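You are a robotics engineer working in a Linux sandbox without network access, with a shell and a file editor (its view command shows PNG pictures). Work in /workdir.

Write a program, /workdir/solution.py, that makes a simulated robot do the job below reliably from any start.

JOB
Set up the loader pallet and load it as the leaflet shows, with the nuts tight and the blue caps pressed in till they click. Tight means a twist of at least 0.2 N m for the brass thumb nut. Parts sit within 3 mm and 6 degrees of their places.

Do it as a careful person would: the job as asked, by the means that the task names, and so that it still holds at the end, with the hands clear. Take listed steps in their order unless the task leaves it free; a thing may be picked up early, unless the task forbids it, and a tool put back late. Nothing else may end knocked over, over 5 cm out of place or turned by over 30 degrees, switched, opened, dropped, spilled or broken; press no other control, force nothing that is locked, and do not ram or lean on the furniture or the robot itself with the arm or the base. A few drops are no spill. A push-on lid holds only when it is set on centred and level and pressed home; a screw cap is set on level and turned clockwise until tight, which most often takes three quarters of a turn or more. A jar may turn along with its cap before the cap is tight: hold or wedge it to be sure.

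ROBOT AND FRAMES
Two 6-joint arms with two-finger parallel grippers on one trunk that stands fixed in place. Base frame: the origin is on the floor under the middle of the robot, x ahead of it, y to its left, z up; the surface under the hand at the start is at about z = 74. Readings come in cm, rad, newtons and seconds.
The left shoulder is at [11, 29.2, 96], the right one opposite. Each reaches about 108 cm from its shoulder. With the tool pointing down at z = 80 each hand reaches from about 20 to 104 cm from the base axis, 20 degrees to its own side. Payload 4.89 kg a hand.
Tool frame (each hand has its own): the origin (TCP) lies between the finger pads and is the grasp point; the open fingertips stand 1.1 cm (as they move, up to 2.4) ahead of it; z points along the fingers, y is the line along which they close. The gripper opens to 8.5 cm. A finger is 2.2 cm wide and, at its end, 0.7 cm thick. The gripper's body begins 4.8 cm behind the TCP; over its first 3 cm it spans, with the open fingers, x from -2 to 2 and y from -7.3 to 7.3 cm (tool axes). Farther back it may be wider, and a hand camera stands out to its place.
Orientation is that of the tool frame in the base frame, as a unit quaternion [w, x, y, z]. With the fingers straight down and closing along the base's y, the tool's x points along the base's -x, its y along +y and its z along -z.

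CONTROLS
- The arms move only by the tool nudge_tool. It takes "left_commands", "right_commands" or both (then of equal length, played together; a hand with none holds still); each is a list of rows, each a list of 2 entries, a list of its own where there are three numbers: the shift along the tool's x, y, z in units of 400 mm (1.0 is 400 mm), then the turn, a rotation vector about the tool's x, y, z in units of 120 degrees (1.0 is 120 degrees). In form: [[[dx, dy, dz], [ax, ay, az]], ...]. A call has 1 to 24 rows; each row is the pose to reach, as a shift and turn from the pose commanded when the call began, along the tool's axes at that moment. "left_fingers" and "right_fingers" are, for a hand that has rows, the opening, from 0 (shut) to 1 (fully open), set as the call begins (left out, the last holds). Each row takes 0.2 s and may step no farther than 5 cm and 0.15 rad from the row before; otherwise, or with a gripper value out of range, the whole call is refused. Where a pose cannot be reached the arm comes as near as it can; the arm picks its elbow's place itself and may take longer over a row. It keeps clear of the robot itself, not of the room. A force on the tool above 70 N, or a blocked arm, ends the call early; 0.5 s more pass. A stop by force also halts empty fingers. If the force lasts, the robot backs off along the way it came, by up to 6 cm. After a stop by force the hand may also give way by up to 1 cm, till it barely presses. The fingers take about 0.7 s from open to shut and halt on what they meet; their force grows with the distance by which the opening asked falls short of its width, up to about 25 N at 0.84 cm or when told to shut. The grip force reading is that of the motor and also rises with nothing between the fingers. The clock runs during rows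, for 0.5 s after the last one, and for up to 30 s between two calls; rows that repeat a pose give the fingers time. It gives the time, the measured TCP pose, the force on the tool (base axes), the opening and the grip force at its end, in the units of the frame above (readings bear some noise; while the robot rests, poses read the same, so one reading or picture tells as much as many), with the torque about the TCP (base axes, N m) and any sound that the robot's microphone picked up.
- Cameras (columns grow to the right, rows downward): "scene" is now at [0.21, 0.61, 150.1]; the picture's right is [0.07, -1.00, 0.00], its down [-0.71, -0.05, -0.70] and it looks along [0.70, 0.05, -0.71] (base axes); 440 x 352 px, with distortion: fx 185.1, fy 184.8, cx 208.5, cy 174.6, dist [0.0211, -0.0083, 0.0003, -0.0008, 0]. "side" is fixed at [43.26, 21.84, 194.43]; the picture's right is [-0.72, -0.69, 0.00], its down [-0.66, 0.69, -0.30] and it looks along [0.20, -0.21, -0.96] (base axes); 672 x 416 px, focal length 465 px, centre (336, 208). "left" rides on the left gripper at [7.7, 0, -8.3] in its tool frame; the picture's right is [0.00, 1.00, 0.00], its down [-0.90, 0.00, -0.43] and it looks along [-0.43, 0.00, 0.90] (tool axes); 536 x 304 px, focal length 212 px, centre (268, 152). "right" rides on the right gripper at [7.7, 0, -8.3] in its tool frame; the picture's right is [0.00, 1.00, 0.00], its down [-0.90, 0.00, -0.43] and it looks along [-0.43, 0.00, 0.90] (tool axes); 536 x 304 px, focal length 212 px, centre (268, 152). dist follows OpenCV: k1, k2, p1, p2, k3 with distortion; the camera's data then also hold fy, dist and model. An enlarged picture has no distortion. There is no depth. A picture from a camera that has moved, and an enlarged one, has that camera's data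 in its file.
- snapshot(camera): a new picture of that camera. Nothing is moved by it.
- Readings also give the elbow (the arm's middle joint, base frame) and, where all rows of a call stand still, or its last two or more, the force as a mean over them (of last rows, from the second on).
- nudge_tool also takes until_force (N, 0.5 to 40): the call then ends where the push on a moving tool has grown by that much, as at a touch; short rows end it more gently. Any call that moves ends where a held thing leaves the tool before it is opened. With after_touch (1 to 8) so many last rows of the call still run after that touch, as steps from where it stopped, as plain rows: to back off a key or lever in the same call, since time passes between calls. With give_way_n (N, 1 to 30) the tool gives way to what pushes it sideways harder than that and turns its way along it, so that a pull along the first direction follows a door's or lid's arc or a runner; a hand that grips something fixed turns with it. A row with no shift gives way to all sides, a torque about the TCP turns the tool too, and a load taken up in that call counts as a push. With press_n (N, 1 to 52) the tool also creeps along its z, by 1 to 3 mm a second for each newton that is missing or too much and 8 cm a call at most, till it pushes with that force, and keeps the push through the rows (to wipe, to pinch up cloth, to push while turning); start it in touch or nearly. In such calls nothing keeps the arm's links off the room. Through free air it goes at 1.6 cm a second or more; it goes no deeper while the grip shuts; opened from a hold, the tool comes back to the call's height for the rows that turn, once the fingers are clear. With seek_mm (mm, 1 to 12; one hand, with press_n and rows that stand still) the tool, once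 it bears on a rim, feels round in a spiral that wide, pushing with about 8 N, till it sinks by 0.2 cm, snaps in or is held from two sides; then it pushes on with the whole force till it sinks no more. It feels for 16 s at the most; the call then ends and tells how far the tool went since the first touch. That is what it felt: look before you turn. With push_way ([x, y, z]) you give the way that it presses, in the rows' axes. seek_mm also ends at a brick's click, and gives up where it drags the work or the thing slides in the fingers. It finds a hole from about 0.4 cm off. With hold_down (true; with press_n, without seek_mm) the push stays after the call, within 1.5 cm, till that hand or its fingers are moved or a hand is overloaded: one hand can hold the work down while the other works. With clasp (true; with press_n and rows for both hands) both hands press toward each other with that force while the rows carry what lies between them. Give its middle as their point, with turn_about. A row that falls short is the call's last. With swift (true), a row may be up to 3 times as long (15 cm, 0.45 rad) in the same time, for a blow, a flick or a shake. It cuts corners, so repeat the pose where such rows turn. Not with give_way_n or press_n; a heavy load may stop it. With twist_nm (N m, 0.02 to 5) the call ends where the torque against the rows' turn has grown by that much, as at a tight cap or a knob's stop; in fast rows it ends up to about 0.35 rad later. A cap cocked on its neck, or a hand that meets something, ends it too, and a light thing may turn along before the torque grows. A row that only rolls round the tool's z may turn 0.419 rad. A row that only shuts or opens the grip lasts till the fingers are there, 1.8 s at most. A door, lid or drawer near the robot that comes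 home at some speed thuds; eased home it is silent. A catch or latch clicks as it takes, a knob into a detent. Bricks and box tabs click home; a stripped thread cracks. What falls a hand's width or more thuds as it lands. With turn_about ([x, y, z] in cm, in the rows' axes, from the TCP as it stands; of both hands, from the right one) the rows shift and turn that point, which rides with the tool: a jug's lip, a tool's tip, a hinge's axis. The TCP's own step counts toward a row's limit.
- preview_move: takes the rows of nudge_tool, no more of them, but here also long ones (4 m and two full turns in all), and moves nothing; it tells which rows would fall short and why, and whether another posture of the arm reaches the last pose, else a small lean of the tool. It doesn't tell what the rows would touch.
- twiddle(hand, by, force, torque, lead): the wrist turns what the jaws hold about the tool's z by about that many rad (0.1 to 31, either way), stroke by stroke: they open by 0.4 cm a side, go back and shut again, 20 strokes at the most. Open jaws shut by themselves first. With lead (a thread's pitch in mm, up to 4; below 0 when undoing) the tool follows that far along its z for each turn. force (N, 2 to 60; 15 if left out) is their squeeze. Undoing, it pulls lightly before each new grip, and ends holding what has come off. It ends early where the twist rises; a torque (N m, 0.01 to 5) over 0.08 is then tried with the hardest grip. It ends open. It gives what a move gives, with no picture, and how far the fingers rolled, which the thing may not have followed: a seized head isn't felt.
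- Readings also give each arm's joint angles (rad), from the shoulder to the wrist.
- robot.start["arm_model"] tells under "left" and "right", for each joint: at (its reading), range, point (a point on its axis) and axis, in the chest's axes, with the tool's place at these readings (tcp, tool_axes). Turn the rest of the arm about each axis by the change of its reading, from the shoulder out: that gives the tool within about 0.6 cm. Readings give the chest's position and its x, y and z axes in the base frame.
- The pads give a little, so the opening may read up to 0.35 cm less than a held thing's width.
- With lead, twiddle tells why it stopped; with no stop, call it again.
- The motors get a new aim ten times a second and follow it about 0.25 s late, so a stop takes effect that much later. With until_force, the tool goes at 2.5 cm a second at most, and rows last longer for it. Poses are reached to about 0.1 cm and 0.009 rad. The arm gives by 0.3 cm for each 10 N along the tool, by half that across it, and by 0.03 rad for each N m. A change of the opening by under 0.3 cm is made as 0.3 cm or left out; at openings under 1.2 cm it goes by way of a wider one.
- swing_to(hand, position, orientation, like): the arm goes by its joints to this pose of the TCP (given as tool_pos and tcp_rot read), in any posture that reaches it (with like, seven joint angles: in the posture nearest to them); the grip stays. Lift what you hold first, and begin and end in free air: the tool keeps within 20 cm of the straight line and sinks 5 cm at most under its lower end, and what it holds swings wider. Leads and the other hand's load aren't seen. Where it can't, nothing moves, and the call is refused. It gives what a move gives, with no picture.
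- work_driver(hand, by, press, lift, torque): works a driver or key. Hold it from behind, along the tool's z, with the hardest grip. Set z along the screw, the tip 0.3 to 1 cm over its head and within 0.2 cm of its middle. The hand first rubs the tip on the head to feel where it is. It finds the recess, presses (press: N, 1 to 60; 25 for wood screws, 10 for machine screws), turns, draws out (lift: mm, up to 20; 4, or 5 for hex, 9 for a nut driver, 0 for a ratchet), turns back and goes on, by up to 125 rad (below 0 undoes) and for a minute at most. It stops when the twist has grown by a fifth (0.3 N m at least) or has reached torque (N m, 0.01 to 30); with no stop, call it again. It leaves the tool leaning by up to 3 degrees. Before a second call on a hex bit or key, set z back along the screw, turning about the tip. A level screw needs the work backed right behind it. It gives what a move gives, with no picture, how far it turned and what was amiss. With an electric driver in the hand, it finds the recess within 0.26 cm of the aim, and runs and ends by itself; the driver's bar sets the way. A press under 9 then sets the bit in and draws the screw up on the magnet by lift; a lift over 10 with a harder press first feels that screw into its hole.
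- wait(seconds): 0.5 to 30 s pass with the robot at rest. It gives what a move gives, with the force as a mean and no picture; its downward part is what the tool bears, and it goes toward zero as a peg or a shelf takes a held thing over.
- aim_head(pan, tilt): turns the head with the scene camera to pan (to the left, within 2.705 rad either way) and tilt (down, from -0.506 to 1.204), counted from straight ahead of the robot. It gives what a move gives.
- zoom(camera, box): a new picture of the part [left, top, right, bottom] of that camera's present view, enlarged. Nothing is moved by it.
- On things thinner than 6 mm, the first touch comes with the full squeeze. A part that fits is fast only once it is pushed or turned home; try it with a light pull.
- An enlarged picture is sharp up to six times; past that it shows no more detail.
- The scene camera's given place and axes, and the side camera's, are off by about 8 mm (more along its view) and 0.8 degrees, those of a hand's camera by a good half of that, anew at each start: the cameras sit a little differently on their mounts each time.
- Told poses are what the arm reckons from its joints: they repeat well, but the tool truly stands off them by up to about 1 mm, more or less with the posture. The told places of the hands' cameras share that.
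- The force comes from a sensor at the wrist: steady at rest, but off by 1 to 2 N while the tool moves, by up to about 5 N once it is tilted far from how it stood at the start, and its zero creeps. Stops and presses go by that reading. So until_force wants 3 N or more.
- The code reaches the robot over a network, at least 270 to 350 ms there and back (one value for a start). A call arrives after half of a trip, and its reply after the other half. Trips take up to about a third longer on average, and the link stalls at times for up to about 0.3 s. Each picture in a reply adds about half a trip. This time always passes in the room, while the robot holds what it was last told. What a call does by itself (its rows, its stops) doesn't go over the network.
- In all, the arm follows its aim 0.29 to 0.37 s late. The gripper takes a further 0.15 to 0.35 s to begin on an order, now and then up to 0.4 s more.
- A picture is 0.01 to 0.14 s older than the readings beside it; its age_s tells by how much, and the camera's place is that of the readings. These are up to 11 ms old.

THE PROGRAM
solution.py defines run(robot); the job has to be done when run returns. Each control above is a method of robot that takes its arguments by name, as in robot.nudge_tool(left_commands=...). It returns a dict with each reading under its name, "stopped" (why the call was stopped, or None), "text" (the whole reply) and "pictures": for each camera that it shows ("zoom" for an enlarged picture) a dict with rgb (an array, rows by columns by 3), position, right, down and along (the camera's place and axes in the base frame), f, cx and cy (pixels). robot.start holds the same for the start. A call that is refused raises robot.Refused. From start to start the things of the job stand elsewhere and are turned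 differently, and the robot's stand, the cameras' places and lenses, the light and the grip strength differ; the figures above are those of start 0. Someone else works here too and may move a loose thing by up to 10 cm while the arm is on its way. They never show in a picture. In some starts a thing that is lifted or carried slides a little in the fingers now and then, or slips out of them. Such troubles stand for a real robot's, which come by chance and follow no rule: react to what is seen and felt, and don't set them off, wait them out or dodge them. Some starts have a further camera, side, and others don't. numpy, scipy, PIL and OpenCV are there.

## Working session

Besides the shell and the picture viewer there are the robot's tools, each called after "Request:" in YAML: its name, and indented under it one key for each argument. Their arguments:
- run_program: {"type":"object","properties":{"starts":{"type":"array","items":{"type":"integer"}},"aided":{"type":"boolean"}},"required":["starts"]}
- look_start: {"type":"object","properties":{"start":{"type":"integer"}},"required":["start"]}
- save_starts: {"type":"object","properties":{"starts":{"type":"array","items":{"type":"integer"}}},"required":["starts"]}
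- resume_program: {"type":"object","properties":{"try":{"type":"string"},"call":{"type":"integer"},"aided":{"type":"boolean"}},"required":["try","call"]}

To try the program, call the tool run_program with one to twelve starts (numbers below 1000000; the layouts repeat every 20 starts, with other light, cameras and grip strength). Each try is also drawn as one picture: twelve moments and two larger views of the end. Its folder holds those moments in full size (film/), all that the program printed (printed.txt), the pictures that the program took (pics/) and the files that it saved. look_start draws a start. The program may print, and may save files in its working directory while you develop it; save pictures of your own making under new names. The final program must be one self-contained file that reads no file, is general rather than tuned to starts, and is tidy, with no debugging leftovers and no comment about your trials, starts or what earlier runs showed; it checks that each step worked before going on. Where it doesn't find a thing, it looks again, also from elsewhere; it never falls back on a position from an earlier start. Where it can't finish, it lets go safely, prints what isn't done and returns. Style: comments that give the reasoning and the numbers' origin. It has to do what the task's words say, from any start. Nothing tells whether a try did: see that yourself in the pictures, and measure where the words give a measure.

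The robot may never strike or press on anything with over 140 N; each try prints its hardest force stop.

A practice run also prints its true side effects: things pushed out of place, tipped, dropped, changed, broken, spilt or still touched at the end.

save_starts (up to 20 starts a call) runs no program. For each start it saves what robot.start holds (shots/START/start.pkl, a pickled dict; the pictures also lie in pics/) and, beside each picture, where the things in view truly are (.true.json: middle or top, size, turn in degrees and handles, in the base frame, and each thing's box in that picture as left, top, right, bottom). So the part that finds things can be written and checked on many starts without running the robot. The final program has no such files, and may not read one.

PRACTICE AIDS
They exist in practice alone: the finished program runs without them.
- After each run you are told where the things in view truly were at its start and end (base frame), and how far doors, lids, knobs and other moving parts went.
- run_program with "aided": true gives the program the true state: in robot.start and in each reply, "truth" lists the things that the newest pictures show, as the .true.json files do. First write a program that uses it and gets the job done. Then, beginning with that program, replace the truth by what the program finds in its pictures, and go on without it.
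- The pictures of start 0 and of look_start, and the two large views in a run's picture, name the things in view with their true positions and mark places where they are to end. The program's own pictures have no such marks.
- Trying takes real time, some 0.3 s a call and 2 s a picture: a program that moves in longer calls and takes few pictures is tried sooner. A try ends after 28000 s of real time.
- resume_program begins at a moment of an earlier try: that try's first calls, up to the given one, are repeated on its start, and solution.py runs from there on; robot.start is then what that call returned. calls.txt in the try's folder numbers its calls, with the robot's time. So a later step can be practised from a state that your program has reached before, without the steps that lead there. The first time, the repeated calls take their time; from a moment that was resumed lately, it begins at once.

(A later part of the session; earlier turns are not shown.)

```bash
cd /workdir; ls; wc -l src/*; cat dev/mk.sh; cat src/a_geometry.py
```

```text
__pycache__
dev
main.py
pics
runs
shots
solution.py
src
start0
   378 src/a_geometry.py
   286 src/b_vision.py
   196 src/c_motion.py
   174 src/d_scene.py
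   217 src/e_finding.py
   299 src/f_planning.py
   189 src/g_rig.py
   408 src/h_job.py
  2147 total
#!/bin/bash
cd /workdir; cat src/[a-z]_*.py > main.py
if [ "$1" = final ]; then cp main.py solution.py; else cat main.py dev/tail.py $1 > solution.py; fi
python3 -m py_compile solution.py
"""Sets up the loader pallet and loads it in the leaflet's order.

Spacers, pocket plates, thumb nuts, finished hubs (back row), blue caps, cast
blanks (front row), lot marker.  Every part has an edge model that is fitted to
the hand cameras' pictures: to find it, to see how it lies in the fingers, and
to check it at its place.  Lengths are in cm, angles in rad, poses 4 x 4.
"""
import copy
import itertools

import cv2
import numpy as np
from scipy import ndimage
from scipy.spatial import cKDTree
from scipy.spatial.transform import Rotation


class Trouble(Exception):
    """A step did not work out; the caller may look again and repeat it."""


class Lost(Trouble):
    """A part is no longer where it was known to be."""

    def __init__(self, thing, how):
        super().__init__(f'a {thing.kind} {how}')
        self.thing = thing


class Stuck(Exception):
    """There is no way to go on."""


# ------------------------------------------------------------------- poses

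UP = np.array([0.0, 0.0, 1.0])
DOWN = np.diag([-1.0, 1.0, -1.0, 1.0])   # fingers down, closing along y


def frame(position=(0, 0, 0), turn=(0, 0, 0)):
    """Pose, or array of poses, from positions and rotation vectors."""
    position, turn = np.broadcast_arrays(np.array(position, float), np.array(turn, float))
    pose = np.tile(np.eye(4), position.shape[:-1] + (1, 1))
    matrices = Rotation.from_rotvec(turn.reshape(-1, 3).copy()).as_matrix()
    pose[..., :3, :3] = matrices.reshape(position.shape + (3,))
    pose[..., :3, 3] = position
    return pose


def spin(yaw):
    return frame(turn=np.multiply.outer(yaw, UP))


def lean(tilt):
    """Tool orientation with the fingers leaning toward +x by tilt."""
    return frame(turn=np.multiply.outer(tilt, [0, -1, 0])) @ DOWN


def raised(pose, height):
    return frame(np.multiply.outer(height, UP)) @ pose


def invert(pose):
    return np.linalg.inv(pose)


def apply(pose, points):
    return np.asarray(points, float) @ np.swapaxes(pose[..., :3, :3], -1, -2) + pose[..., None, :3, 3]


def spot(pose, point):
    return pose[..., :3, :3] @ np.asarray(point, float) + pose[..., :3, 3]


def turn_of(pose):
    return Rotation.from_matrix(pose[..., :3, :3]).as_rotvec()


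def angle_between(poses, other):
    return np.arccos(np.clip(((poses[..., :3, :3] * other[:3, :3]).sum((-1, -2)) - 1) / 2, -1, 1))


def yaw_of(pose):
    return np.arctan2(pose[..., 1, 0], pose[..., 0, 0])


def tilt_of(pose):
    return np.arccos(np.clip(pose[..., 2, 2], -1, 1))


def wrap(angle):
    return (angle + np.pi) % (2 * np.pi) - np.pi


def length(vectors):
    return np.linalg.norm(vectors, axis=-1)


def unit(vectors):
    return vectors / (length(vectors)[..., None] + 1e-12)


def lattice(*axes):
    """All combinations of the axes' values, one to a row."""
    return np.stack(np.meshgrid(*axes, indexing='ij'), -1).reshape(-1, len(axes)).astype(float)


def span(half, step):
    count = int(round(half / step))
    return np.arange(-count, count + 1) * step


def ring_of(radius, count):
    angles = np.arange(count) * 2 * np.pi / count
    return radius * np.stack([np.cos(angles), np.sin(angles)], 1)


def rectangle(x0, x1, y0, y1):
    return [(x0, y0), (x1, y0), (x1, y1), (x0, y1)]


def along_loop(loop, step):
    """Evenly spread points on a polygon's sides, and the sides' directions."""
    points, directions = [], []
    for a, b in zip(loop, np.roll(loop, -1, 0)):
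        count = max(1, int(round(length(b - a) / step)))
        points.append(a + np.outer((np.arange(count) + 0.5) / count, b - a))
        directions.append(np.tile(unit(b - a), (count, 1)))
    return np.vstack(points), np.vstack(directions)


def at_height(points, z):
    return np.column_stack([points, np.full(len(points), float(z))])


# ------------------------------------------------------------------ shapes

class Section:
    """A plane region, shrunk by a hair so that its own border lies outside."""

    def __init__(self, loops):
        corners = np.vstack(loops)
        self.scale = min(100.0, 1500 / np.ptp(corners, axis=0).max())
        self.origin = corners.min(0) - 3 / self.scale
        size = np.ceil(np.ptp(corners, axis=0) * self.scale).astype(int) + 7
        mask = np.zeros(size[::-1], np.uint8)
        cv2.fillPoly(mask, [np.round((loop - self.origin) * self.scale).astype(np.int32) for loop in loops], 1)
        self.mask = cv2.erode(mask, np.ones((5, 5), np.uint8)) > 0

    def holds(self, a, b):
        rows, columns = self.mask.shape
        column = np.clip(np.round((a - self.origin[0]) * self.scale), 0, columns - 1).astype(int)
        row = np.clip(np.round((b - self.origin[1]) * self.scale), 0, rows - 1).astype(int)
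        return self.mask[row, column]


class Turned:
    """A solid of revolution about z; the profile lists (radius, height) anticlockwise."""

    def __init__(self, profile, at=(0, 0, 0)):
        self.profile, self.pose = np.array(profile, float), frame(at)
        solid_core = np.outer(self.profile[:, 0] == 0, [0.1, 0])   # the axis is no border
        self.section = Section([self.profile - solid_core])

    def contains(self, points):
        return self.section.holds(length(points[..., :2]), points[..., 2])

    def edges(self, eye):
        """The profile's circles, and the flanks' outlines as seen from the eye."""
        points, directions = [], []
        for (r, z), (r2, z2) in zip(self.profile, np.roll(self.profile, -1, 0)):
            if r > 0:
                circle = ring_of(r, int(np.clip(40 * r, 24, 64)))
                points.append(at_height(circle, z))
                directions.append(at_height(circle[:, ::-1] * [-1, 1] / r, 0))
            if z2 - z > 0.3:
                grazing = (r + (r2 - r) * (eye[2] - z) / (z2 - z)) / (length(eye[:2]) + 1e-6)
                for side in (-1, 1) if abs(grazing) < 0.95 else ():
                    angle = np.arctan2(eye[1], eye[0]) + side * np.arccos(grazing)
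                    a, b = np.array([[r, r, z], [r2, r2, z2]]) * [np.cos(angle), np.sin(angle), 1]
                    count = int((z2 - z) / 0.2)
                    points.append(a + np.outer((np.arange(count) + 0.5) / count, b - a))
                    directions.append(np.tile(unit(b - a), (count, 1)))
        return np.vstack(points), np.vstack(directions)

    def skin(self):
        outline = np.vstack([self.profile, along_loop(self.profile, 0.8)[0]])
        points = np.vstack([at_height(ring_of(r, int(14 * r) + 1), z) for r, z in outline])
        return points[np.unique(np.round(points / 0.25), axis=0, return_index=True)[1]]


class Slab:
    """Polygons (an outline, then its holes) drawn out from one height to another."""

    def __init__(self, loops, bottom, top, step, pose=np.eye(4)):
        self.loops = [np.array(loop, float) for loop in loops]
        self.bottom, self.top, self.step, self.pose = bottom, top, step, pose
        self.section = Section(self.loops)
        sides = [along_loop(loop, step) for loop in self.loops]
        self.rim, self.rim_directions = (np.vstack(part) for part in zip(*sides))

    def contains(self, points):
        between = (points[..., 2] > self.bottom + 0.02) & (points[..., 2] < self.top - 0.02)
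        return between & self.section.holds(points[..., 0], points[..., 1])

    def edges(self, eye):
        points = [at_height(self.rim, self.top), at_height(self.rim, self.bottom)]
        directions = [at_height(self.rim_directions, 0)] * 2
        if self.top - self.bottom > 2:
            for z in np.arange(self.bottom + self.step / 2, self.top, self.step):
                points.append(at_height(self.loops[0], z))
                directions.append(np.tile(UP, (len(self.loops[0]), 1)))
        return np.vstack(points), np.vstack(directions)

    def skin(self):
        low, high = self.loops[0].min(0), self.loops[0].max(0)
        face = lattice(np.arange(low[0], high[0], self.step), np.arange(low[1], high[1], self.step))
        face = face[self.section.holds(face[:, 0], face[:, 1])]
        levels = np.linspace(self.top, self.bottom, int((self.top - self.bottom) / 1.4) + 1)
        return np.vstack([at_height(face, self.top)] + [at_height(self.rim, z) for z in levels])


class Shape:
    """A rigid thing made of solids."""

    # Steps along a line of sight: fine near the edge, then as far as the tallest part.
    STEPS = np.r_[np.arange(0.04, 0.5, 0.04), np.arange(0.5, 9, 0.15)]

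    def __init__(self, *solids):
        self.solids = solids
        self.skin = np.vstack([apply(solid.pose, solid.skin()) for solid in solids])
        self.low, self.high = self.skin.min(0), self.skin.max(0)
        self.radius = length(self.skin[:, :2]).max()
        self.middle = np.array([0, 0, (self.low[2] + self.high[2]) / 2])
        self.size = max(self.radius, self.high[2] - self.middle[2])

    def contains(self, points):
        return np.any([solid.contains(apply(invert(solid.pose), points)) for solid in self.solids], 0)

    def edges(self, eye):
        """Points on the edges that show from the eye, and the edges' directions."""
        points, directions = [], []
        for solid in self.solids:
            p, d = solid.edges(spot(invert(solid.pose), eye))
            points.append(apply(solid.pose, p))
            directions.append(d @ solid.pose[:3, :3].T)
        points, directions = np.vstack(points), np.vstack(directions)
        sight = points[:, None] + self.STEPS[:, None] * unit(eye - points)[:, None]
        shown = ~self.contains(sight).any(1)
        return points[shown], directions[shown]


def cylinder(radius, bottom, top, at=(0, 0, 0)):
    return Turned([(0, bottom), (radius, bottom), (radius, top), (0, top)], at)


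# The sizes below were measured in enlarged hand-camera pictures.  A part's
# origin is the middle of its underside.  The pallet's origin is on its top,
# amid the studs; x runs along it toward the ring, y toward the back row.
TABLE_Z = 74.0
PALLET_THICK, SPACER_HIGH, PLATE_THICK, HUB_HIGH = 1.2, 1.5, 0.5, 7.2
STUD_X, ROW_Y, STUD_HIGH, RING_X, RING_HIGH = 13.8, 4.4, 2.92, 17.9, 0.88
POCKETS_X = (-8.0, 0.0, 8.0)
POST = np.array([4.0, 2.8])
CAP_PLUG = 1.12                     # how far a clicked cap reaches into the hub
PALLET_OUTLINE = rectangle(-16.41, 19.96, -10.43, 10.43)
STUDS = [(x, y) for y in (ROW_Y, -ROW_Y) for x in (-STUD_X, STUD_X)]


def stud(at=(0, 0, 0), bottom=0.0):
    return Turned([(0, bottom), (0.4, bottom), (0.4, STUD_HIGH - 0.1), (0.3, STUD_HIGH), (0, STUD_HIGH)], at)


def spacer(at=(0, 0, 0)):
    return Turned([(0.45, 0), (1, 0), (1, 1.43), (0.94, 1.5), (0.5, 1.5), (0.44, 1.44)], at)


def socket(at=(0, 0, 0)):
    return Turned([(1.26, 0), (1.69, 0), (1.69, RING_HIGH), (1.26, RING_HIGH)], at)


PLATE_BODY = Slab(
    [[(15.3, -1.8), (15.3, 1.8), (12, 4.2), (-12, 4.2), (-15.3, 1.8), (-15.3, -1.8), (-12, -4.2), (12, -4.2)]]
    + [ring_of(3.54, 4) + (x, 0) for x in POCKETS_X]
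    + [ring_of(0.463, 20) + (x, 0) for x in (-STUD_X, STUD_X)], 0, PLATE_THICK, 0.5)
PALLET_BODY = Slab([PALLET_OUTLINE], -PALLET_THICK, 0, 0.6)
PALLET_FITTINGS = [stud((x, y, 0)) for x, y in STUDS] + [socket((RING_X, 0, 0))]

SHAPES = {
    'spacer': Shape(spacer()),
    'nut': Shape(Turned([(0.44, 0), (0.97, 0), (0.97, 0.5), (1.36, 0.53), (1.36, 1.54), (1.3, 1.6),
                         (0.48, 1.6), (0.43, 1.54)])),
    'cap': Shape(Turned([(0, 0), (0.93, 0), (0.95, CAP_PLUG), (1.48, CAP_PLUG), (1.48, 1.4), (0.69, 1.4),
                         (0.69, 2.9), (0, 2.9)])),
    'hub': Shape(Turned([(1, 0), (2.3, 0), (2.3, 2.6), (3.3, 2.6), (3.3, 3.3), (3.05, 3.6), (1.8, 3.63),
                         (1.6, 3.85), (1.6, 7.08), (1.5, 7.2), (1.1, 7.2), (1, 7.08)])),
    'blank': Shape(Turned([(0.95, 0), (2.28, 0), (2.34, 2.65), (3.34, 2.65), (3.35, 3.5), (1.9, 3.8),
                           (1.7, 4), (1.63, 7.15), (1.5, 7.3), (0.98, 7.3)])),
    'marker': Shape(cylinder(1.19, 0, 2.8), Slab([rectangle(-2, 2, -0.2, 0.2)], 2.8, 5.8, 0.3)),
    'plate': Shape(PLATE_BODY, *[cylinder(0.6, 0.5, 2.3, (*(side * POST), 0)) for side in (-1, 1)]),
    'pallet': Shape(PALLET_BODY, *PALLET_FITTINGS),
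    'outline': Shape(PALLET_BODY),
    'fittings': Shape(*PALLET_FITTINGS),
    'stud': Shape(stud()),
    'stud tip': Shape(stud(bottom=SPACER_HIGH + PLATE_THICK)),
    'spaced pallet': Shape(PALLET_BODY, *PALLET_FITTINGS, *[spacer((x, y, 0)) for x, y in STUDS]),
    'socket': Shape(socket()),
    # An A3 sheet that leans back on a stand; the origin is the middle of its lower edge.
    'leaflet': Shape(Slab([rectangle(-21.1, 21.1, 0, 29.7)], -0.2, 0, 1.0, frame(turn=(np.radians(58.5), 0, 0)))),
    'bin': Shape(Slab([rectangle(-7.4, 7.4, -11.2, 11.2)], 0, 12.8, 1.0)),
}
COUNTS = {'spacer': 4, 'plate': 2, 'nut': 4, 'hub': 3, 'cap': 3, 'blank': 3, 'marker': 1}
# A spacer is the same both ways up, and the marker can't stand on its flag.
MOST_TILT = {'spacer': np.pi / 2, 'marker': 1.85}


def attitudes(kind):
    """The ways in which a part may lie with its middle at the origin, each with the yaws that it may have."""
    rolls = span(0.5, 0.5) if kind == 'marker' else [0.0]   # the flag lies flat, or an edge of it touches
    for tilt, roll in itertools.product(np.arange(0, MOST_TILT.get(kind, np.pi) + 0.01, np.pi / 12), rolls):
        count = 24 if kind == 'marker' else max(1, int(round(24 * np.sin(tilt))))
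        pose = frame(turn=(0, tilt, 0)) @ spin(np.pi / 2 + roll) @ frame(-SHAPES[kind].middle)
        yield pose, np.arange(count) * 2 * np.pi / count


# ----------------------------------------------------------------- gripper

FULL_OPENING = 8.5
PAD_HALF = 1.1
# The hand camera in the tool frame as the robot's description gives it; its
# axes are the picture's right, down and the line of sight.
CAMERA_PITCH = np.arcsin(0.4303)
CAMERA_MOUNT = frame((7.7, 0, -8.29), (0, -CAMERA_PITCH, 0)) @ spin(np.pi / 2)


def fingertip(opening):
    """How far the tips stand ahead of the TCP: they swing on 5.7 cm links."""
    return np.sqrt(5.715 ** 2 - (opening / 2 - 0.5) ** 2) - 3.27


def hand_boxes(opening):
    """The gripper as boxes (low corner, high corner) in the tool frame; the fingers come first."""
    y, z = opening / 2, fingertip(opening)
    finger = [((-PAD_HALF, y, z - 3.8), (PAD_HALF, y + 0.7, z)),               # pad
              ((-PAD_HALF, y + 0.7, z - 4.3), (PAD_HALF, y + 1.3, z - 0.6)),   # its back
              ((-2, y, -5), (2, y + 3.1, z - 4.2))]                            # knuckle
    other = [((a[0], -b[1], a[2]), (b[0], -a[1], b[2])) for a, b in finger]
    body = [((-2, -7.3, -11), (2, 7.3, -4.8)),         # outer links
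            ((-3.8, -4.2, -22), (3.8, 4.2, -7.8)),     # housing
            ((-5.5, -1.8, -16), (0, 1.8, -8.3)),       # plug
            ((0, -2.3, -16), (9.8, 2.3, -7.4))]        # camera
    return np.array(finger + other + body, float)


def corners_of(boxes):
    return np.vstack([lattice(*np.transpose(box)) for box in boxes])


def box_distance(points, boxes):
    """Distance from each point to the nearest box; below zero inside one."""
    nearest = np.inf
    for low, high in boxes:
        outside = np.maximum(low - points, points - high)
        nearest = np.minimum(nearest, length(np.maximum(outside, 0)) + np.minimum(outside.max(-1), 0))
    return nearest


def sight_blocked(eye, points, boxes):
    """Whether the line from the eye to each point passes through a box."""
    rate = 1 / (points - eye + 1e-9)
    blocked = np.zeros(points.shape[:-1], bool)
    for low, high in boxes:
        a, b = (low - eye) * rate, (high - eye) * rate
        enters, leaves = np.minimum(a, b).max(-1), np.maximum(a, b).min(-1)
        blocked |= (enters < leaves) & (leaves > 0) & (enters < 1)
    return blocked
```

```bash
cd /workdir; cat src/b_vision.py
```

```text
# ---------------------------------------------------------------- pictures

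def picture_pose(picture):
    pose = frame(picture['position'])
    axes = np.column_stack([picture['right'], picture['down'], picture['along']])
    pose[:3, :3] = Rotation.from_matrix(axes).as_matrix()
    return pose


def sample(image, pixels, outside=0):
    """Interpolated image values; pixel (0.5, 0.5) is the middle of the first one."""
    flat = (np.clip(pixels, -9, 9999) - 0.5).astype(np.float32).reshape(-1, 2)
    padded = np.zeros((len(flat) // 1024 + 1, 1024, 2), np.float32)   # remap wants a modest 2-D map
    padded.reshape(-1, 2)[:len(flat)] = flat
    values = cv2.remap(image, padded, None, cv2.INTER_LINEAR, borderValue=(outside,) * 4)
    return values.reshape((-1,) + image.shape[2:])[:len(flat)].reshape(pixels.shape[:-1] + image.shape[2:])


def gradients(image, blur):
    smooth = cv2.GaussianBlur(image, (0, 0), blur)
    return cv2.Sobel(smooth, -1, 1, 0) / 8, cv2.Sobel(smooth, -1, 0, 1) / 8


def edge_field(image, blur, sharpness=1.0):
    """Edge direction as (cos 2a, sin 2a), fading out where the step is faint.

    The doubled angle makes dark-on-bright and bright-on-dark alike, as metal
    shows either way.  A step of about 7 % of the brightness counts half.
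    """
    gx, gy = gradients(image, blur)
    xx, yy, xy = (gx * gx).mean(2), (gy * gy).mean(2), (gx * gy).mean(2)
    level = cv2.GaussianBlur(image.mean(2), (0, 0), 3 * blur)
    faint = (0.05 * level + 2.5) / (2.5 * np.hypot(blur, sharpness))
    return np.dstack([xx - yy, 2 * xy]) / (xx + yy + faint ** 2)[..., None]


def doubled(normals):
    return np.stack([normals[..., 0] ** 2 - normals[..., 1] ** 2, 2 * normals[..., 0] * normals[..., 1]], -1)


class View:
    """A picture with its camera.  A hand camera's view follows the arm's calibration."""

    def __init__(self, picture, arm=None):
        self.image = picture['rgb'].astype(np.float32)
        self.size = np.array(self.image.shape[1::-1])
        self.focal, self.centre = picture['f'], np.array([picture['cx'], picture['cy']])
        self.arm, self.tool, self.fingers = arm, picture_pose(picture), []
        if arm:
            # The picture gives the finer axes, the arm's reading the steadier place.
            self.tool = self.tool @ invert(CAMERA_MOUNT)
            self.tool[:3, 3] = arm.pose[:3, 3]
            self.fingers = hand_boxes(arm.opening)[:6]
        self.gradients = gradients(self.image, 0.9)
        self.fields, self.hidden = {}, None

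    def without(self, things):
        """The same view, with the things blotted out."""
        other = copy.copy(self)
        other.hidden = np.any([thing.mask(self, 0.12) for thing in things], 0).astype(np.float32) if things else None
        return other

    def repainted(self, grey):
        """The same view with a grey picture in place of its own."""
        other = copy.copy(self)
        other.image = np.dstack([grey] * 3).astype(np.float32)
        other.gradients, other.fields = gradients(other.image, 0.9), {}
        return other

    @property
    def mount(self):
        return self.arm.mount if self.arm else np.eye(4)

    @property
    def camera(self):
        return self.tool @ self.mount

    @property
    def eye(self):
        return self.camera[:3, 3]

    def relative(self, pose):
        return invert(self.camera) @ pose

    def pixels(self, points):
        """Projects points that are given in the camera's frame."""
        return self.centre + self.focal * points[..., :2] / np.maximum(points[..., 2:], 0.1)

    def project(self, points):
        return self.pixels(apply(invert(self.camera), points))

    def detail(self, point):
        """Pixels to a cm at a point."""
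        return self.focal / length(point - self.eye)

    def slant(self, points):
        return np.arccos(unit(self.eye - points)[..., 2])

    def shows(self, points):
        """Whether points (camera frame) lie in the picture and clear of the fingers."""
        pixels = self.pixels(points)
        inside = np.all((pixels > 3) & (pixels < self.size - 3), -1)
        if self.hidden is not None:
            inside &= sample(self.hidden, pixels) == 0
        return inside & ~sight_blocked(self.mount[:3, 3], apply(self.mount, points), self.fingers)

    def painted(self, polygons, margin):
        """A mask of the picture: polygons (pixels), widened by so many pixels."""
        mask = np.zeros(self.image.shape[:2], np.uint8)
        polygons = [np.clip(polygon, -1e4, 1e4).astype(np.int32) for polygon in polygons]
        cv2.fillPoly(mask, polygons, 1)
        return cv2.polylines(mask, polygons, True, 1, 2 * int(margin) + 1) > 0

    def mask(self, clouds, margin):
        """The part of the picture that convex things take up, each given by points."""
        hulls = [cv2.convexHull(self.project(points).astype(np.float32))[:, 0] for points in clouds]
        return np.any([self.painted([hull], margin) for hull in hulls], 0)

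    def within(self, mask, points):
        return sample(mask.astype(np.float32), self.project(points)) > 0.99

    def edges(self, shape, relative):
        points, directions = shape.edges(invert(relative)[:3, 3])
        shown = self.shows(apply(relative, points))
        return points[shown], directions[shown], shown.mean()

    def outline(self, relative, points, directions):
        """Edge points in the picture, with their normals."""
        pixels = self.pixels(apply(relative, points))
        tangent = unit(self.pixels(apply(relative, points + 0.01 * directions)) - pixels)
        return pixels, tangent[..., ::-1] * [1, -1]

    def agreement(self, pixels, normals, blur):
        """How well the picture's edges follow an outline: 0 for chance, 1 at best."""
        blur = round(float(np.clip(blur, 0.8, 6)) * 2.5) / 2.5
        if blur not in self.fields:
            self.fields[blur] = edge_field(self.image, blur)
        return (sample(self.fields[blur], pixels) * doubled(normals)).sum(-1).mean(-1)

    def snap(self, pixels, normals, reach):
        """Distance along each normal to a near and strong edge, and a weight for it."""
        offsets = np.linspace(-reach, reach, int(3 * reach) + 3)
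        line = pixels[:, None] + offsets[:, None] * normals[:, None]
        gx, gy = (sample(g, line) for g in self.gradients)
        strength = length(gx * normals[:, None, :1] + gy * normals[:, None, 1:])
        before, middle, after = strength[:, :-2], strength[:, 1:-1], strength[:, 2:]
        merit = np.sqrt(middle) * (middle >= before) * (middle > after) * np.exp(-1.4 * (offsets[1:-1] / reach) ** 2)
        best = (np.arange(len(pixels)), merit.argmax(1))
        a, b, c = before[best], middle[best], after[best]
        fraction = np.clip(0.5 * (a - c) / np.minimum(a - 2 * b + c, -1e-6), -1, 1)
        weight = (merit[best] > 0) * b ** 2 / (b ** 2 + 5.0 ** 2)   # grain alone gives about 2
        return offsets[1:-1][best[1]] + fraction * (offsets[1] - offsets[0]), weight

    def score(self, shape, pose):
        """Agreement of a shape at a pose, and the share of its edges that is in sight."""
        relative = self.relative(pose)
        points, directions, share = self.edges(shape, relative)
        if len(points) < 12:
            return 0.0, 0.0
        blur = 0.025 * self.detail(pose[:3, 3])
        return float(self.agreement(*self.outline(relative, points, directions), blur)), share

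    def ratings(self, shape, poses, step):
        """The agreement for each of many like poses, step apart."""
        relative = self.relative(poses)
        points, directions, _ = self.edges(shape, relative[len(poses) // 2])
        if len(points) < 12:
            return np.zeros(len(poses))
        thin = slice(None, None, len(points) // 150 + 1)
        blur = 0.45 * step * self.detail(poses[len(poses) // 2][:3, 3])
        return np.concatenate([self.agreement(*self.outline(chunk, points[thin], directions[thin]), blur)
                               for chunk in np.array_split(relative, len(poses) // 2000 + 1)])

    def search(self, shape, poses, step):
        """The best of those poses, and its agreement."""
        ratings = self.ratings(shape, poses, step)
        return poses[ratings.argmax()], float(ratings.max())


def solve(misfit, x, spread, tolerance):
    """Robust Gauss-Newton steps.  misfit gives (errors, weights); spread is how far x may be from 0."""
    for _ in range(4):
        errors, weights = misfit(x)
        slopes = np.column_stack([(misfit(x + 1e-4 * e)[0] - errors) / 1e-4 for e in np.eye(len(x))])
        weighted = slopes.T * weights / (1 + (errors / tolerance) ** 2)
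        x = x - np.linalg.solve(weighted @ slopes + np.diag(spread ** -2.0), weighted @ errors + x / spread ** 2)
    return x


def fit(views, shape, relatives, spread, reach, x=None):
    """Pulls a shape's edges onto the pictures' edges, from at most reach (cm) away.

    relatives(x) gives the shape's pose in each view's camera for the unknowns x.
    """
    spread = np.array(spread, float)
    x = np.zeros(len(spread)) if x is None else x
    for share in (1, 0.7, 0.45, 0.3, 0.2):
        targets = []
        for view, relative in zip(views, relatives(x)):
            points, directions, _ = view.edges(shape, relative)
            pixels, normals = view.outline(relative, points, directions)
            within = max(2.0, share * reach * view.focal / length(relative[:3, 3]))
            offsets, weights = view.snap(pixels, normals, within)
            targets.append((view, points, pixels + offsets[:, None] * normals, normals / within, weights))

        def misfit(x):
            errors = [((view.pixels(apply(relative, points)) - pixels) * normals).sum(1)
                      for (view, points, pixels, normals, _), relative in zip(targets, relatives(x))]
            return np.concatenate(errors), np.concatenate([target[4] for target in targets])

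        x = solve(misfit, x, spread, 0.3)
    return x


def varied(pose, change, pivot=(0, 0, 0)):
    """The pose shifted by change[:3] and turned about its pivot by change[3:], in the outer axes."""
    centre = spot(pose, pivot)
    return frame(centre + change[..., :3], change[..., 3:]) @ frame(-centre) @ pose


FIXED = 1e-4   # the spread of an unknown that is not to change


def refine(views, shape, pose, spread, reach):
    """Fits a pose; spread is for x, y, z and the three turns."""
    cameras = [invert(view.camera) for view in views]
    x = fit(views, shape, lambda x: [camera @ varied(pose, x, shape.middle) for camera in cameras], spread, reach)
    return varied(pose, x, shape.middle)


def shifts(pose, half, step, yaws=(0.0,)):
    """Poses on a level grid around a pose."""
    grid = lattice(span(half, step), span(half, step), [0], [0], [0], yaws)
    return varied(pose, grid)


class Ground:
    """A square grid in the base frame's x and y, on which pictures are laid out flat."""

    def __init__(self, low, high, step):
        self.step, self.low = step, np.array(low, float)
        xs, ys = (np.arange(a, b, step) for a, b in zip(low, high))
        self.points = np.dstack(np.meshgrid(xs, ys))

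    def at(self, z):
        return np.dstack([self.points, np.full(self.points.shape[:2], z)])

    def cells(self, points):
        index = np.round((points[..., :2] - self.low) / self.step).astype(int)
        index = np.clip(index, 0, np.array(self.points.shape[1::-1]) - 1)
        return index[..., 1], index[..., 0]

    def picture(self, view, z):
        """The view as it falls on the level z, and the size of its pixels in cells."""
        pixel_size = (view.eye[2] - np.mean(z)) / view.focal / self.step
        image = view.image if pixel_size > 0.7 else cv2.GaussianBlur(view.image, (0, 0), 0.5 / pixel_size)
        return sample(image, view.project(self.at(z))), pixel_size

    def field(self, view, z, blur, usable):
        """The edge field of that picture; usable masks the view."""
        picture, pixel_size = self.picture(view, z)
        field = edge_field(picture, max(blur / self.step, 0.6 * pixel_size), pixel_size)
        return field * view.within(usable, self.at(z))[..., None]

    def match(self, field, points, normals):
        """For each cell, the agreement of a flat outline whose origin is put there."""
        half = int(np.abs(points).max() / self.step) + 2
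        kernel = np.zeros((2 * half + 1, 2 * half + 1, 2), np.float32)
        index = np.round(points / self.step).astype(int) + half
        np.add.at(kernel, (index[:, 1], index[:, 0]), doubled(normals) / len(points))
        return sum(cv2.filter2D(np.ascontiguousarray(field[..., k]), -1, kernel[..., k],
                                borderType=cv2.BORDER_CONSTANT) for k in (0, 1))

    def match_turning(self, field, points, directions, yaws):
        """The best agreement of an outline over the yaws, and that yaw, for each cell."""
        turns = spin(yaws)[:, :2, :2]
        scores = np.array([self.match(field, points @ turn.T, (directions[:, ::-1] * [1, -1]) @ turn.T)
                           for turn in turns])
        return scores.max(0), yaws[scores.argmax(0)]

    def peaks(self, scores, least, apart):
        """Cells of the local maxima above least, best first."""
        top = (scores >= ndimage.maximum_filter(scores, int(2 * apart / self.step) + 1)) & (scores > least)
        return sorted(zip(*np.nonzero(top)), key=lambda cell: -scores[cell])
```

```bash
cd /workdir; cat src/c_motion.py src/d_scene.py
```

```text
# -------------------------------------------------------------------- arms

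ROLL_LIMIT = 2.9      # the last joint ends at 3.05
ROW_SHIFT, ROW_TURN, ROW_ROLL, ROWS = 4.4, 0.14, 0.4, 24   # just inside what nudge_tool takes
WOBBLE = 0.05         # how far the tool comes to rest from the commanded pose
ACROSS = 33.0         # how far a hand may work on the other's side, where that one waits
SHUT = 0.15           # an opening under this holds nothing: the thinnest grip is 0.4
ROOMY = 3.0           # more clearance than this counts for nothing


def box_clearance(poses, boxes, points, under):
    """For each pose, the gap between the boxes and those points that are not well under them."""
    gaps, inverses = np.full(len(poses), ROOMY), invert(poses)
    for box in boxes:
        corners = apply(poses, corners_of([box]))
        lowest = corners[..., 2].min(1) - under
        low, high = corners.min((0, 1)) - ROOMY, corners.max((0, 1)) + ROOMY
        low[2] = lowest.min()
        near = points[np.all((points > low) & (points < high), 1)]
        if len(near):
            distances = box_distance(apply(inverses, near), [box])
            gaps = np.minimum(gaps, np.where(near[:, 2] > lowest[:, None], distances, ROOMY).min(1))
        gaps[lowest < TABLE_Z] = -1
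    return gaps


def straight(start, goal, shift=ROW_SHIFT, turn=ROW_TURN):
    """Rows from one pose to another, without the first."""
    change = np.r_[goal[:3, 3] - start[:3, 3], turn_of(goal @ invert(start))]
    count = int(max(length(change[:3]) / shift, length(change[3:]) / turn)) + 1
    return varied(start, np.outer(np.arange(1, count + 1) / count, change))


class Arm:
    """One arm: its reach, its moves and its camera."""

    def __init__(self, robot, name):
        self.robot, self.name, self.side = robot, name, 1 if name == 'left' else -1
        self.mount = CAMERA_MOUNT
        self.held, self.hold = None, None   # the thing in the fingers and its pose in the tool frame
        self.heard = ''
        self.read(robot.start)
        self.aim, self.doubt = self.pose, WOBBLE

        model, chest = robot.start['arm_model'][name], np.array(robot.start['chest position'])
        points, axes, tcp = np.array(model['point']), np.array(model['axis']), np.array(model['tcp'])
        self.shoulder = points[0] + chest
        self.upper, self.fore = (length(np.cross(points[a] - points[b], axes[1])) for a, b in ((3, 1), (4, 3)))
        self.offset = (points[5] - points[0]) @ axes[1]
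        self.link, self.hand = np.abs(axes[5:] @ (tcp - points[5]))

    def read(self, reply):
        w, x, y, z = reply[self.name + '_tcp_rot']
        self.pose = frame(reply[self.name + '_tool_pos'], Rotation.from_quat([x, y, z, w]).as_rotvec())
        self.opening = min(reply[self.name + '_width'], FULL_OPENING)
        self.force = np.array(reply[self.name + '_force'])
        self.twist = reply[self.name + '_moment'][2]
        self.heard += str(reply.get('heard', ''))
        return reply

    @property
    def load(self):
        """The held thing where it is now."""
        return Thing(self.held.kind, self.pose @ self.hold)

    def release(self):
        """Counts the held thing as held no more, and gives it."""
        thing, thing.pose, self.held = self.held, self.load.pose, None
        return thing

    def posture(self, poses):
        """For tool poses: the reach to spare, the last joint's angle, the arm's heading and points on the wrist."""
        along = poses[..., :3, 2]
        wrist = poses[..., :3, 3] - self.hand * along
        out = wrist - self.shoulder
        radius = np.maximum(length(out[..., :2]), abs(self.offset) + 1)
        heading = np.arctan2(out[..., 1], out[..., 0]) - np.arcsin(self.offset / radius)
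        across = spin(heading)[..., :3, 1]
        link = unit(np.cross(along, across))
        knee = wrist - self.link * link
        forearm_end = knee - self.offset * across
        # 0.4 cm short of straight keeps the elbow bent by 0.2 rad.
        spare = self.upper + self.fore - 0.4 - length(forearm_end - self.shoulder)
        roll = np.arctan2((np.cross(link, poses[..., :3, 0]) * along).sum(-1), -(link * poses[..., :3, 0]).sum(-1))
        return spare, roll, heading, np.stack([wrist, knee, forearm_end], -2)

    def reaches(self, poses):
        spare, roll, _, _ = self.posture(poses)
        return (spare > 0) & (np.abs(roll) < ROLL_LIMIT) & (self.side * poses[..., 1, 3] > -ACROSS)

    def drawn_in(self, poses):
        """The poses, moved toward the shoulder where they lie out of reach."""
        poses = poses.copy()
        for _ in range(3):
            spare, _, heading, _ = self.posture(poses)
            poses[..., :3, 3] += np.minimum(spare - 0.05, 0)[..., None] * spin(heading)[..., :3, 0]
        return poses

    def clearance(self, poses, opening, points, under=0.12):
        """For each pose, the gap between the points and the gripper or the wrist."""
        boxes = hand_boxes(opening)
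        gaps = np.minimum(box_clearance(poses, boxes[:6], points, under),
                          box_clearance(poses, boxes[6:], points, max(under, 1.0)) - 0.3)   # the body is known roughly
        joints = self.posture(poses)[3]
        tall = points[points[:, 2] > joints[..., 2].min() - 10]
        if len(tall):
            gaps = np.minimum(gaps, cKDTree(tall).query(joints)[0].min(-1) - 7)   # the housings' radius
        return np.minimum(gaps, joints[..., 2].min(-1) - 7 - TABLE_Z)

    def sweep(self, start, goal):
        """Rows between two poses that turn the way round which the last joint allows."""
        yaws, leans = [], []
        for pose in (start, goal):
            axis = np.cross(UP, -pose[:3, 2])
            leans.append(unit(axis) * np.arccos(np.clip(-pose[2, 2], -1, 1)))
            _, roll, heading, _ = self.posture(pose)
            yaws.append(heading + roll + wrap(yaw_of(frame(turn=-leans[-1]) @ pose @ DOWN) - heading - roll))
        turn = np.hypot(yaws[1] - yaws[0], 1.2 * length(leans[1] - leans[0]))
        count = int(max(length(goal[:3, 3] - start[:3, 3]) / ROW_SHIFT, turn / ROW_TURN)) + 1
        position, yaw, tilt = (np.linspace(*ends, count + 1)[1:] for ends in ((start[:3, 3], goal[:3, 3]), yaws, leans))
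        return frame(position, tilt) @ spin(yaw) @ DOWN

    def send(self, poses, opening=None, **options):
        """One call of nudge_tool.  Rows count from the commanded pose, so that is kept track of."""
        steps = invert(self.aim) @ np.array(poses)
        rows = np.stack([steps[:, :3, 3] / 40, turn_of(steps) / np.radians(120)], 1).tolist()
        if opening is not None:
            options[self.name + '_fingers'] = float(np.clip(opening / FULL_OPENING, 0, 1))
        reply = self.read(self.robot.nudge_tool(**{self.name + '_commands': rows}, **options))
        self.aim = poses[-1]
        if reply['stopped'] or 'press_n' in options:
            self.aim, self.doubt = self.pose, 2 * WOBBLE
        if self.held and self.opening < SHUT:
            raise Lost(self.release(), 'has left the fingers')
        return reply

    def follow(self, poses, opening=None):
        """Moves through free air along the poses; tells whether the tool got to the last one."""
        rows = []
        for start, goal in zip([self.aim, *poses], poses):
            rows.extend(straight(start, goal, 4.8, 0.147))
        way = length(np.diff([row[:3, 3] for row in [self.aim, *rows]], axis=0)).sum()
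        for part in np.array_split(rows, (len(rows) - 1) // ROWS + 1):
            reply = self.send(part, opening)
            if reply['stopped']:
                raise Trouble(f'the {self.name} arm was stopped: {reply["stopped"]}')
        # The commanded pose is not told.  Its estimate drifts with the way gone, as
        # orientations read to 0.002 rad only, and each reading pulls it back.
        error = np.r_[self.pose[:3, 3] - self.aim[:3, 3], turn_of(self.pose @ invert(self.aim))]
        arrived = length(error[:3]) < 0.4
        self.doubt = np.hypot(self.doubt, 0.001 * way + 0.01) if arrived else 1.0
        gain = self.doubt ** 2 / (self.doubt ** 2 + WOBBLE ** 2)
        self.aim, self.doubt = varied(self.aim, gain * error), self.doubt * np.sqrt(1 - gain)
        return arrived

    def glide(self, goal, opening=None, shift=ROW_SHIFT):
        for _ in range(3):
            if self.follow(straight(self.aim, goal, shift), opening):
                return
        raise Trouble(f'the {self.name} arm does not get to its pose')

    def feel(self, goal, force, step):
        """Goes straight up or down to the goal, or to a touch; tells whether it touched.

        A stop comes 0.3 s late, so short rows make it gentle.
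        """
        height = self.aim[2, 3] - goal[2, 3]
        count = int(np.clip(abs(height) / step + 1, 1, ROWS))
        rows = raised(goal, np.linspace(height, 0, count + 1)[1:])
        return bool(self.send(self.drawn_in(rows), until_force=force)['stopped'])

    def press(self, force, rows=5, **options):
        """Presses straight down, however the tool leans."""
        return self.send([self.aim] * rows, press_n=force, push_way=(-self.aim[2, :3]).tolist(), **options)

    def rise(self, height):
        self.follow(straight(self.aim, self.drawn_in(raised(self.aim, height)), 1.2))

    def grip(self, opening):
        """Sets the fingers; a row that stands still lasts till they are there."""
        return self.send([self.aim] * 2, opening)

    def view(self, points=None, zoom=1.0):
        """A picture from the hand's camera, enlarged by zoom or till the points just fit in."""
        picture = self.robot.start['pictures'][self.name]
        size = np.array(picture['rgb'].shape[1::-1])
        if points is not None:
            inside = apply(invert(self.pose @ self.mount), np.reshape(points, (-1, 3)))
            pixels = size / 2 + picture['f'] * inside[:, :2] / np.maximum(inside[:, 2:], 1)
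            zoom = min(zoom, *(size / (np.ptp(pixels, axis=0) + 30)))
        if zoom < 1.1:
            return View(self.robot.snapshot(camera=self.name)['pictures'][self.name], self)
        half = size / zoom / 2
        middle = np.clip((pixels.min(0) + pixels.max(0)) / 2, half, size - half)
        box = np.round(np.r_[middle - half, middle + half]).astype(int).tolist()
        return View(self.robot.zoom(camera=self.name, box=box)['pictures']['zoom'], self)
# ------------------------------------------------------------------- scene

WORK_AREA = (-63, 63, -29, 37)          # the table top within reach, in the pallet's frame
REST_HIGH = 1.4                         # the wooden rests that the plates come on
UNSEEN, BARE, WOOD, OTHER = range(4)    # what a spot of the table looks like


class Thing:
    def __init__(self, kind, pose, placed=False, quality=0.0):
        self.kind, self.shape, self.pose, self.placed = kind, SHAPES[kind], pose, placed
        self.quality = quality    # of the view that gave the pose
        self.failures = 0         # tries to put it down since it was picked up
        self.shifted = False      # whether it has been set aside

    @property
    def points(self):
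        return apply(self.pose, self.shape.skin)

    @property
    def middle(self):
        return spot(self.pose, self.shape.middle)

    def mask(self, view, margin=0.0):
        """The part of the picture that the thing takes up, widened by margin (cm)."""
        margin *= view.detail(self.middle)
        if self.kind != 'plate':
            return view.mask([self.points], margin)
        loops = [view.project(apply(self.pose, at_height(loop, PLATE_THICK))) for loop in PLATE_BODY.loops[:4]]
        return view.painted(loops, margin)

    def collides(self, other):
        """Whether the two would have to share room."""
        if length(self.middle - other.middle) > self.shape.radius + other.shape.radius + 4:
            return False
        small, large = sorted((self, other), key=lambda thing: thing.shape.radius)
        if small.kind == large.kind:
            return length(small.middle - large.middle) < (2.5 if small.kind == 'plate' else 1.6 * small.shape.radius)
        inside = apply(invert(large.pose), small.points)
        if large.kind == 'plate':
            return large.shape.contains(inside).mean() > 0.2
        return np.mean((length(inside[:, :2]) < large.shape.radius) & (inside[:, 2] > large.shape.low[2] - 0.1)) > 0.4


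def is_fallen(thing):
    return thing.kind != 'plate' and tilt_of(thing.pose) > 0.45


def obstruction(points, target, eyes):
    """For each eye, how far its line of sight to the target falls short of 1.5 cm from the points."""
    lines = target + np.linspace(0.15, 1, 15)[:, None] * (eyes[:, None] - target)
    return np.maximum(1.5 - cKDTree(points).query(lines)[0].min(1), 0)


def tints(colours):
    """Warmth (red over blue) and greenness, as logarithms: the same at any exposure."""
    r, g, b = np.moveaxis(np.log(colours + 6.0), -1, 0)
    return np.stack([r - b, g - (r + b) / 2], -1)


def find_pallet(view):
    """The dark plate with the ring on its right, anywhere that both arms can work; or None."""
    ground, z = Ground((25, -60), (125, 60), 0.4), TABLE_Z + PALLET_THICK
    slab = SHAPES['pallet'].solids[0]
    field = ground.field(view, z, 0.5, np.ones(view.image.shape[:2], np.float32))
    scores, yaws = ground.match_turning(field, slab.rim, slab.rim_directions, span(0.72, 0.04) - np.pi / 2)
    for cell in ground.peaks(scores, 0.45, 2):
        pose = frame((*ground.points[cell], z), yaws[cell] * UP)
        inner, outer = (np.median(sample(view.image, view.project(apply(pose, at_height(slab.rim * k, 0)))))
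                        for k in (0.7, 1.25))
        if inner < 0.7 * outer:    # the leaflet has much the same outline, but is white
            return refine([view], SHAPES['pallet'], pose, [1, 1, FIXED, FIXED, FIXED, 0.05], 0.8)
    return None


def locate(kind, views, guess, half, step, turn):
    """The leaflet or the bin, by its silhouette, within half (cm) and turn (rad) of a guess."""
    def silhouette(view):
        if kind == 'leaflet':   # without its printed lines
            return view.repainted(ndimage.grey_closing(view.image.min(2), 7))
        tint = tints(view.image) - np.median(tints(view.image), (0, 1))
        return view.repainted(200.0 * ndimage.binary_closing(np.all(tint > (0.6, 0.1), -1), iterations=3))

    shape, poses = SHAPES[kind], shifts(guess, half, step, span(turn, step / 20))
    shares = [view.score(shape, guess)[1] for view in views]
    views = [(silhouette(view), share) for view, share in zip(views, shares) if share > 0.1]
    if not views:
        return guess
    best = poses[sum(share * view.ratings(shape, poses, step) for view, share in views).argmax()]
    return refine([view for view, _ in views], shape, best, [1, 1, FIXED, FIXED, FIXED, 0.05], step)


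def find_furniture(view, pallet):
    """The leaflet stands behind the pallet, and the yellow bin to the left of that."""
    return [Thing(kind, locate(kind, [view], pallet @ frame((x, y, -PALLET_THICK)), 20, 1.0, 0.25), True)
            for kind, x, y in (('leaflet', 0, 22), ('bin', -45, 28))]


def calibrate(arm, views, guess):
    """Finds how the arm's camera sits, and the pallet with it, from views all round the pallet.

    The camera's error turns with the hand while the pallet stays, which tells them apart.
    Gives the pallet's pose and how well the views agree with it.
    """
    shape = SHAPES['pallet']

    def ratings(view, poses):
        return view.ratings(SHAPES['outline'], poses, 0.3) + view.ratings(SHAPES['fittings'], poses, 0.3)

    def relatives(x):
        return [invert(view.tool @ varied(CAMERA_MOUNT, x[:6])) @ varied(pallet, x[6:]) for view in views]

    # The view that shows most of the pallet fixes its yaw.
    arm.mount = CAMERA_MOUNT
    widest = max(views, key=lambda view: view.score(SHAPES['outline'], guess)[1])
    tried = np.concatenate([shifts(raised(guess, z), 4.2, 0.3, span(0.09, 0.015)) for z in (-0.8, 0, 0.8)])
    pallet = refine([widest], shape, tried[ratings(widest, tried).argmax()], [1, 1, 1, FIXED, FIXED, 0.03], 0.5)
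    pallet[2, 3] = guess[2, 3]

    # The errors are wider than the edges are apart, so a coarse vote comes next: each view rates
    # the shifts of the pallet, and a shift of the camera is such a shift, turned with the hand.
    half, step = np.array([3.6, 3.6, 2.4]), np.array([0.3, 0.3, 0.4])
    axes = [span(*pair) for pair in zip(half, step)]
    choices = lattice(*[span(1.5, 0.25)] * 2, span(2, 0.4), *[span(2.1, 0.3)] * 2)
    votes = -0.05 * (choices[:, :3] ** 2).sum(1)
    for view in views:
        rated = ratings(view, frame(lattice(*axes)) @ pallet).reshape([len(axis) for axis in axes])
        apparent = at_height(choices[:, 3:], 0) - choices[:, :3] @ view.tool[:3, :3].T
        votes += ndimage.map_coordinates(rated, ((apparent + half) / step).T, order=1)
    x = np.insert(choices[votes.argmax()], [3, 3, 3, 5, 5, 5, 5], 0)
    for reach in (0.6, 0.3, 0.3, 0.15):
        x = fit(views, shape, relatives, [0.6, 0.6, 0.8, 0.01, 0.01, 0.01, 3, 3, 0.1, FIXED, FIXED, 0.05], reach, x)
    arm.mount, pallet = varied(CAMERA_MOUNT, x[:6]), varied(pallet, x[6:])
    return pallet, np.mean([view.score(shape, pallet)[0] for view in views])


class Bench:
    """What is known to stand on the table."""

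    def __init__(self, pallet, furniture):
        self.pallet, self.furniture, self.things = Thing('pallet', pallet, True), furniture, []
        self.furniture_points = np.vstack([thing.points for thing in furniture])
        corners = apply(pallet, at_height(rectangle(*WORK_AREA), 0))[:, :2]
        self.ground = Ground(corners.min(0), corners.max(0), 0.4)
        self.surface = np.full(self.ground.points.shape[:2], UNSEEN)

    def at(self, x, y, z):
        return spot(self.pallet.pose, (x, y, z))

    def over_pallet(self, points, margin=0.0):
        inside = (points[..., :2] - self.pallet.pose[:2, 3]) @ self.pallet.pose[:2, :2]
        return np.all((inside > self.pallet.shape.low[:2] - margin) & (inside < self.pallet.shape.high[:2] + margin), -1)

    def level(self, points):
        """The height that a part stands on at these places."""
        return TABLE_Z + PALLET_THICK * self.over_pallet(points)

    def loose(self, kind=None):
        return [thing for thing in self.things if not thing.placed and kind in (None, thing.kind)]

    def lacks(self, kind):
        return sum(thing.kind == kind for thing in self.things) < COUNTS[kind]

    def stands_plainly(self, thing):
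        """Whether a part stands upright on the table or the pallet."""
        return tilt_of(thing.pose) < 0.05 and abs(thing.pose[2, 3] - self.level(thing.middle)) < 0.3

    def obstacles(self, without=()):
        things = [thing for thing in [self.pallet, *self.furniture, *self.things] if thing not in without]
        wood = self.ground.at(TABLE_Z + REST_HIGH)[self.surface == WOOD]
        return np.vstack([wood] + [thing.points for thing in things])

    def ceiling(self):
        """A height that clears every part, also a hub or blank that has not been seen yet."""
        return max([TABLE_Z + 7.3] + [thing.points[:, 2].max() for thing in self.things]) + 1.7
```

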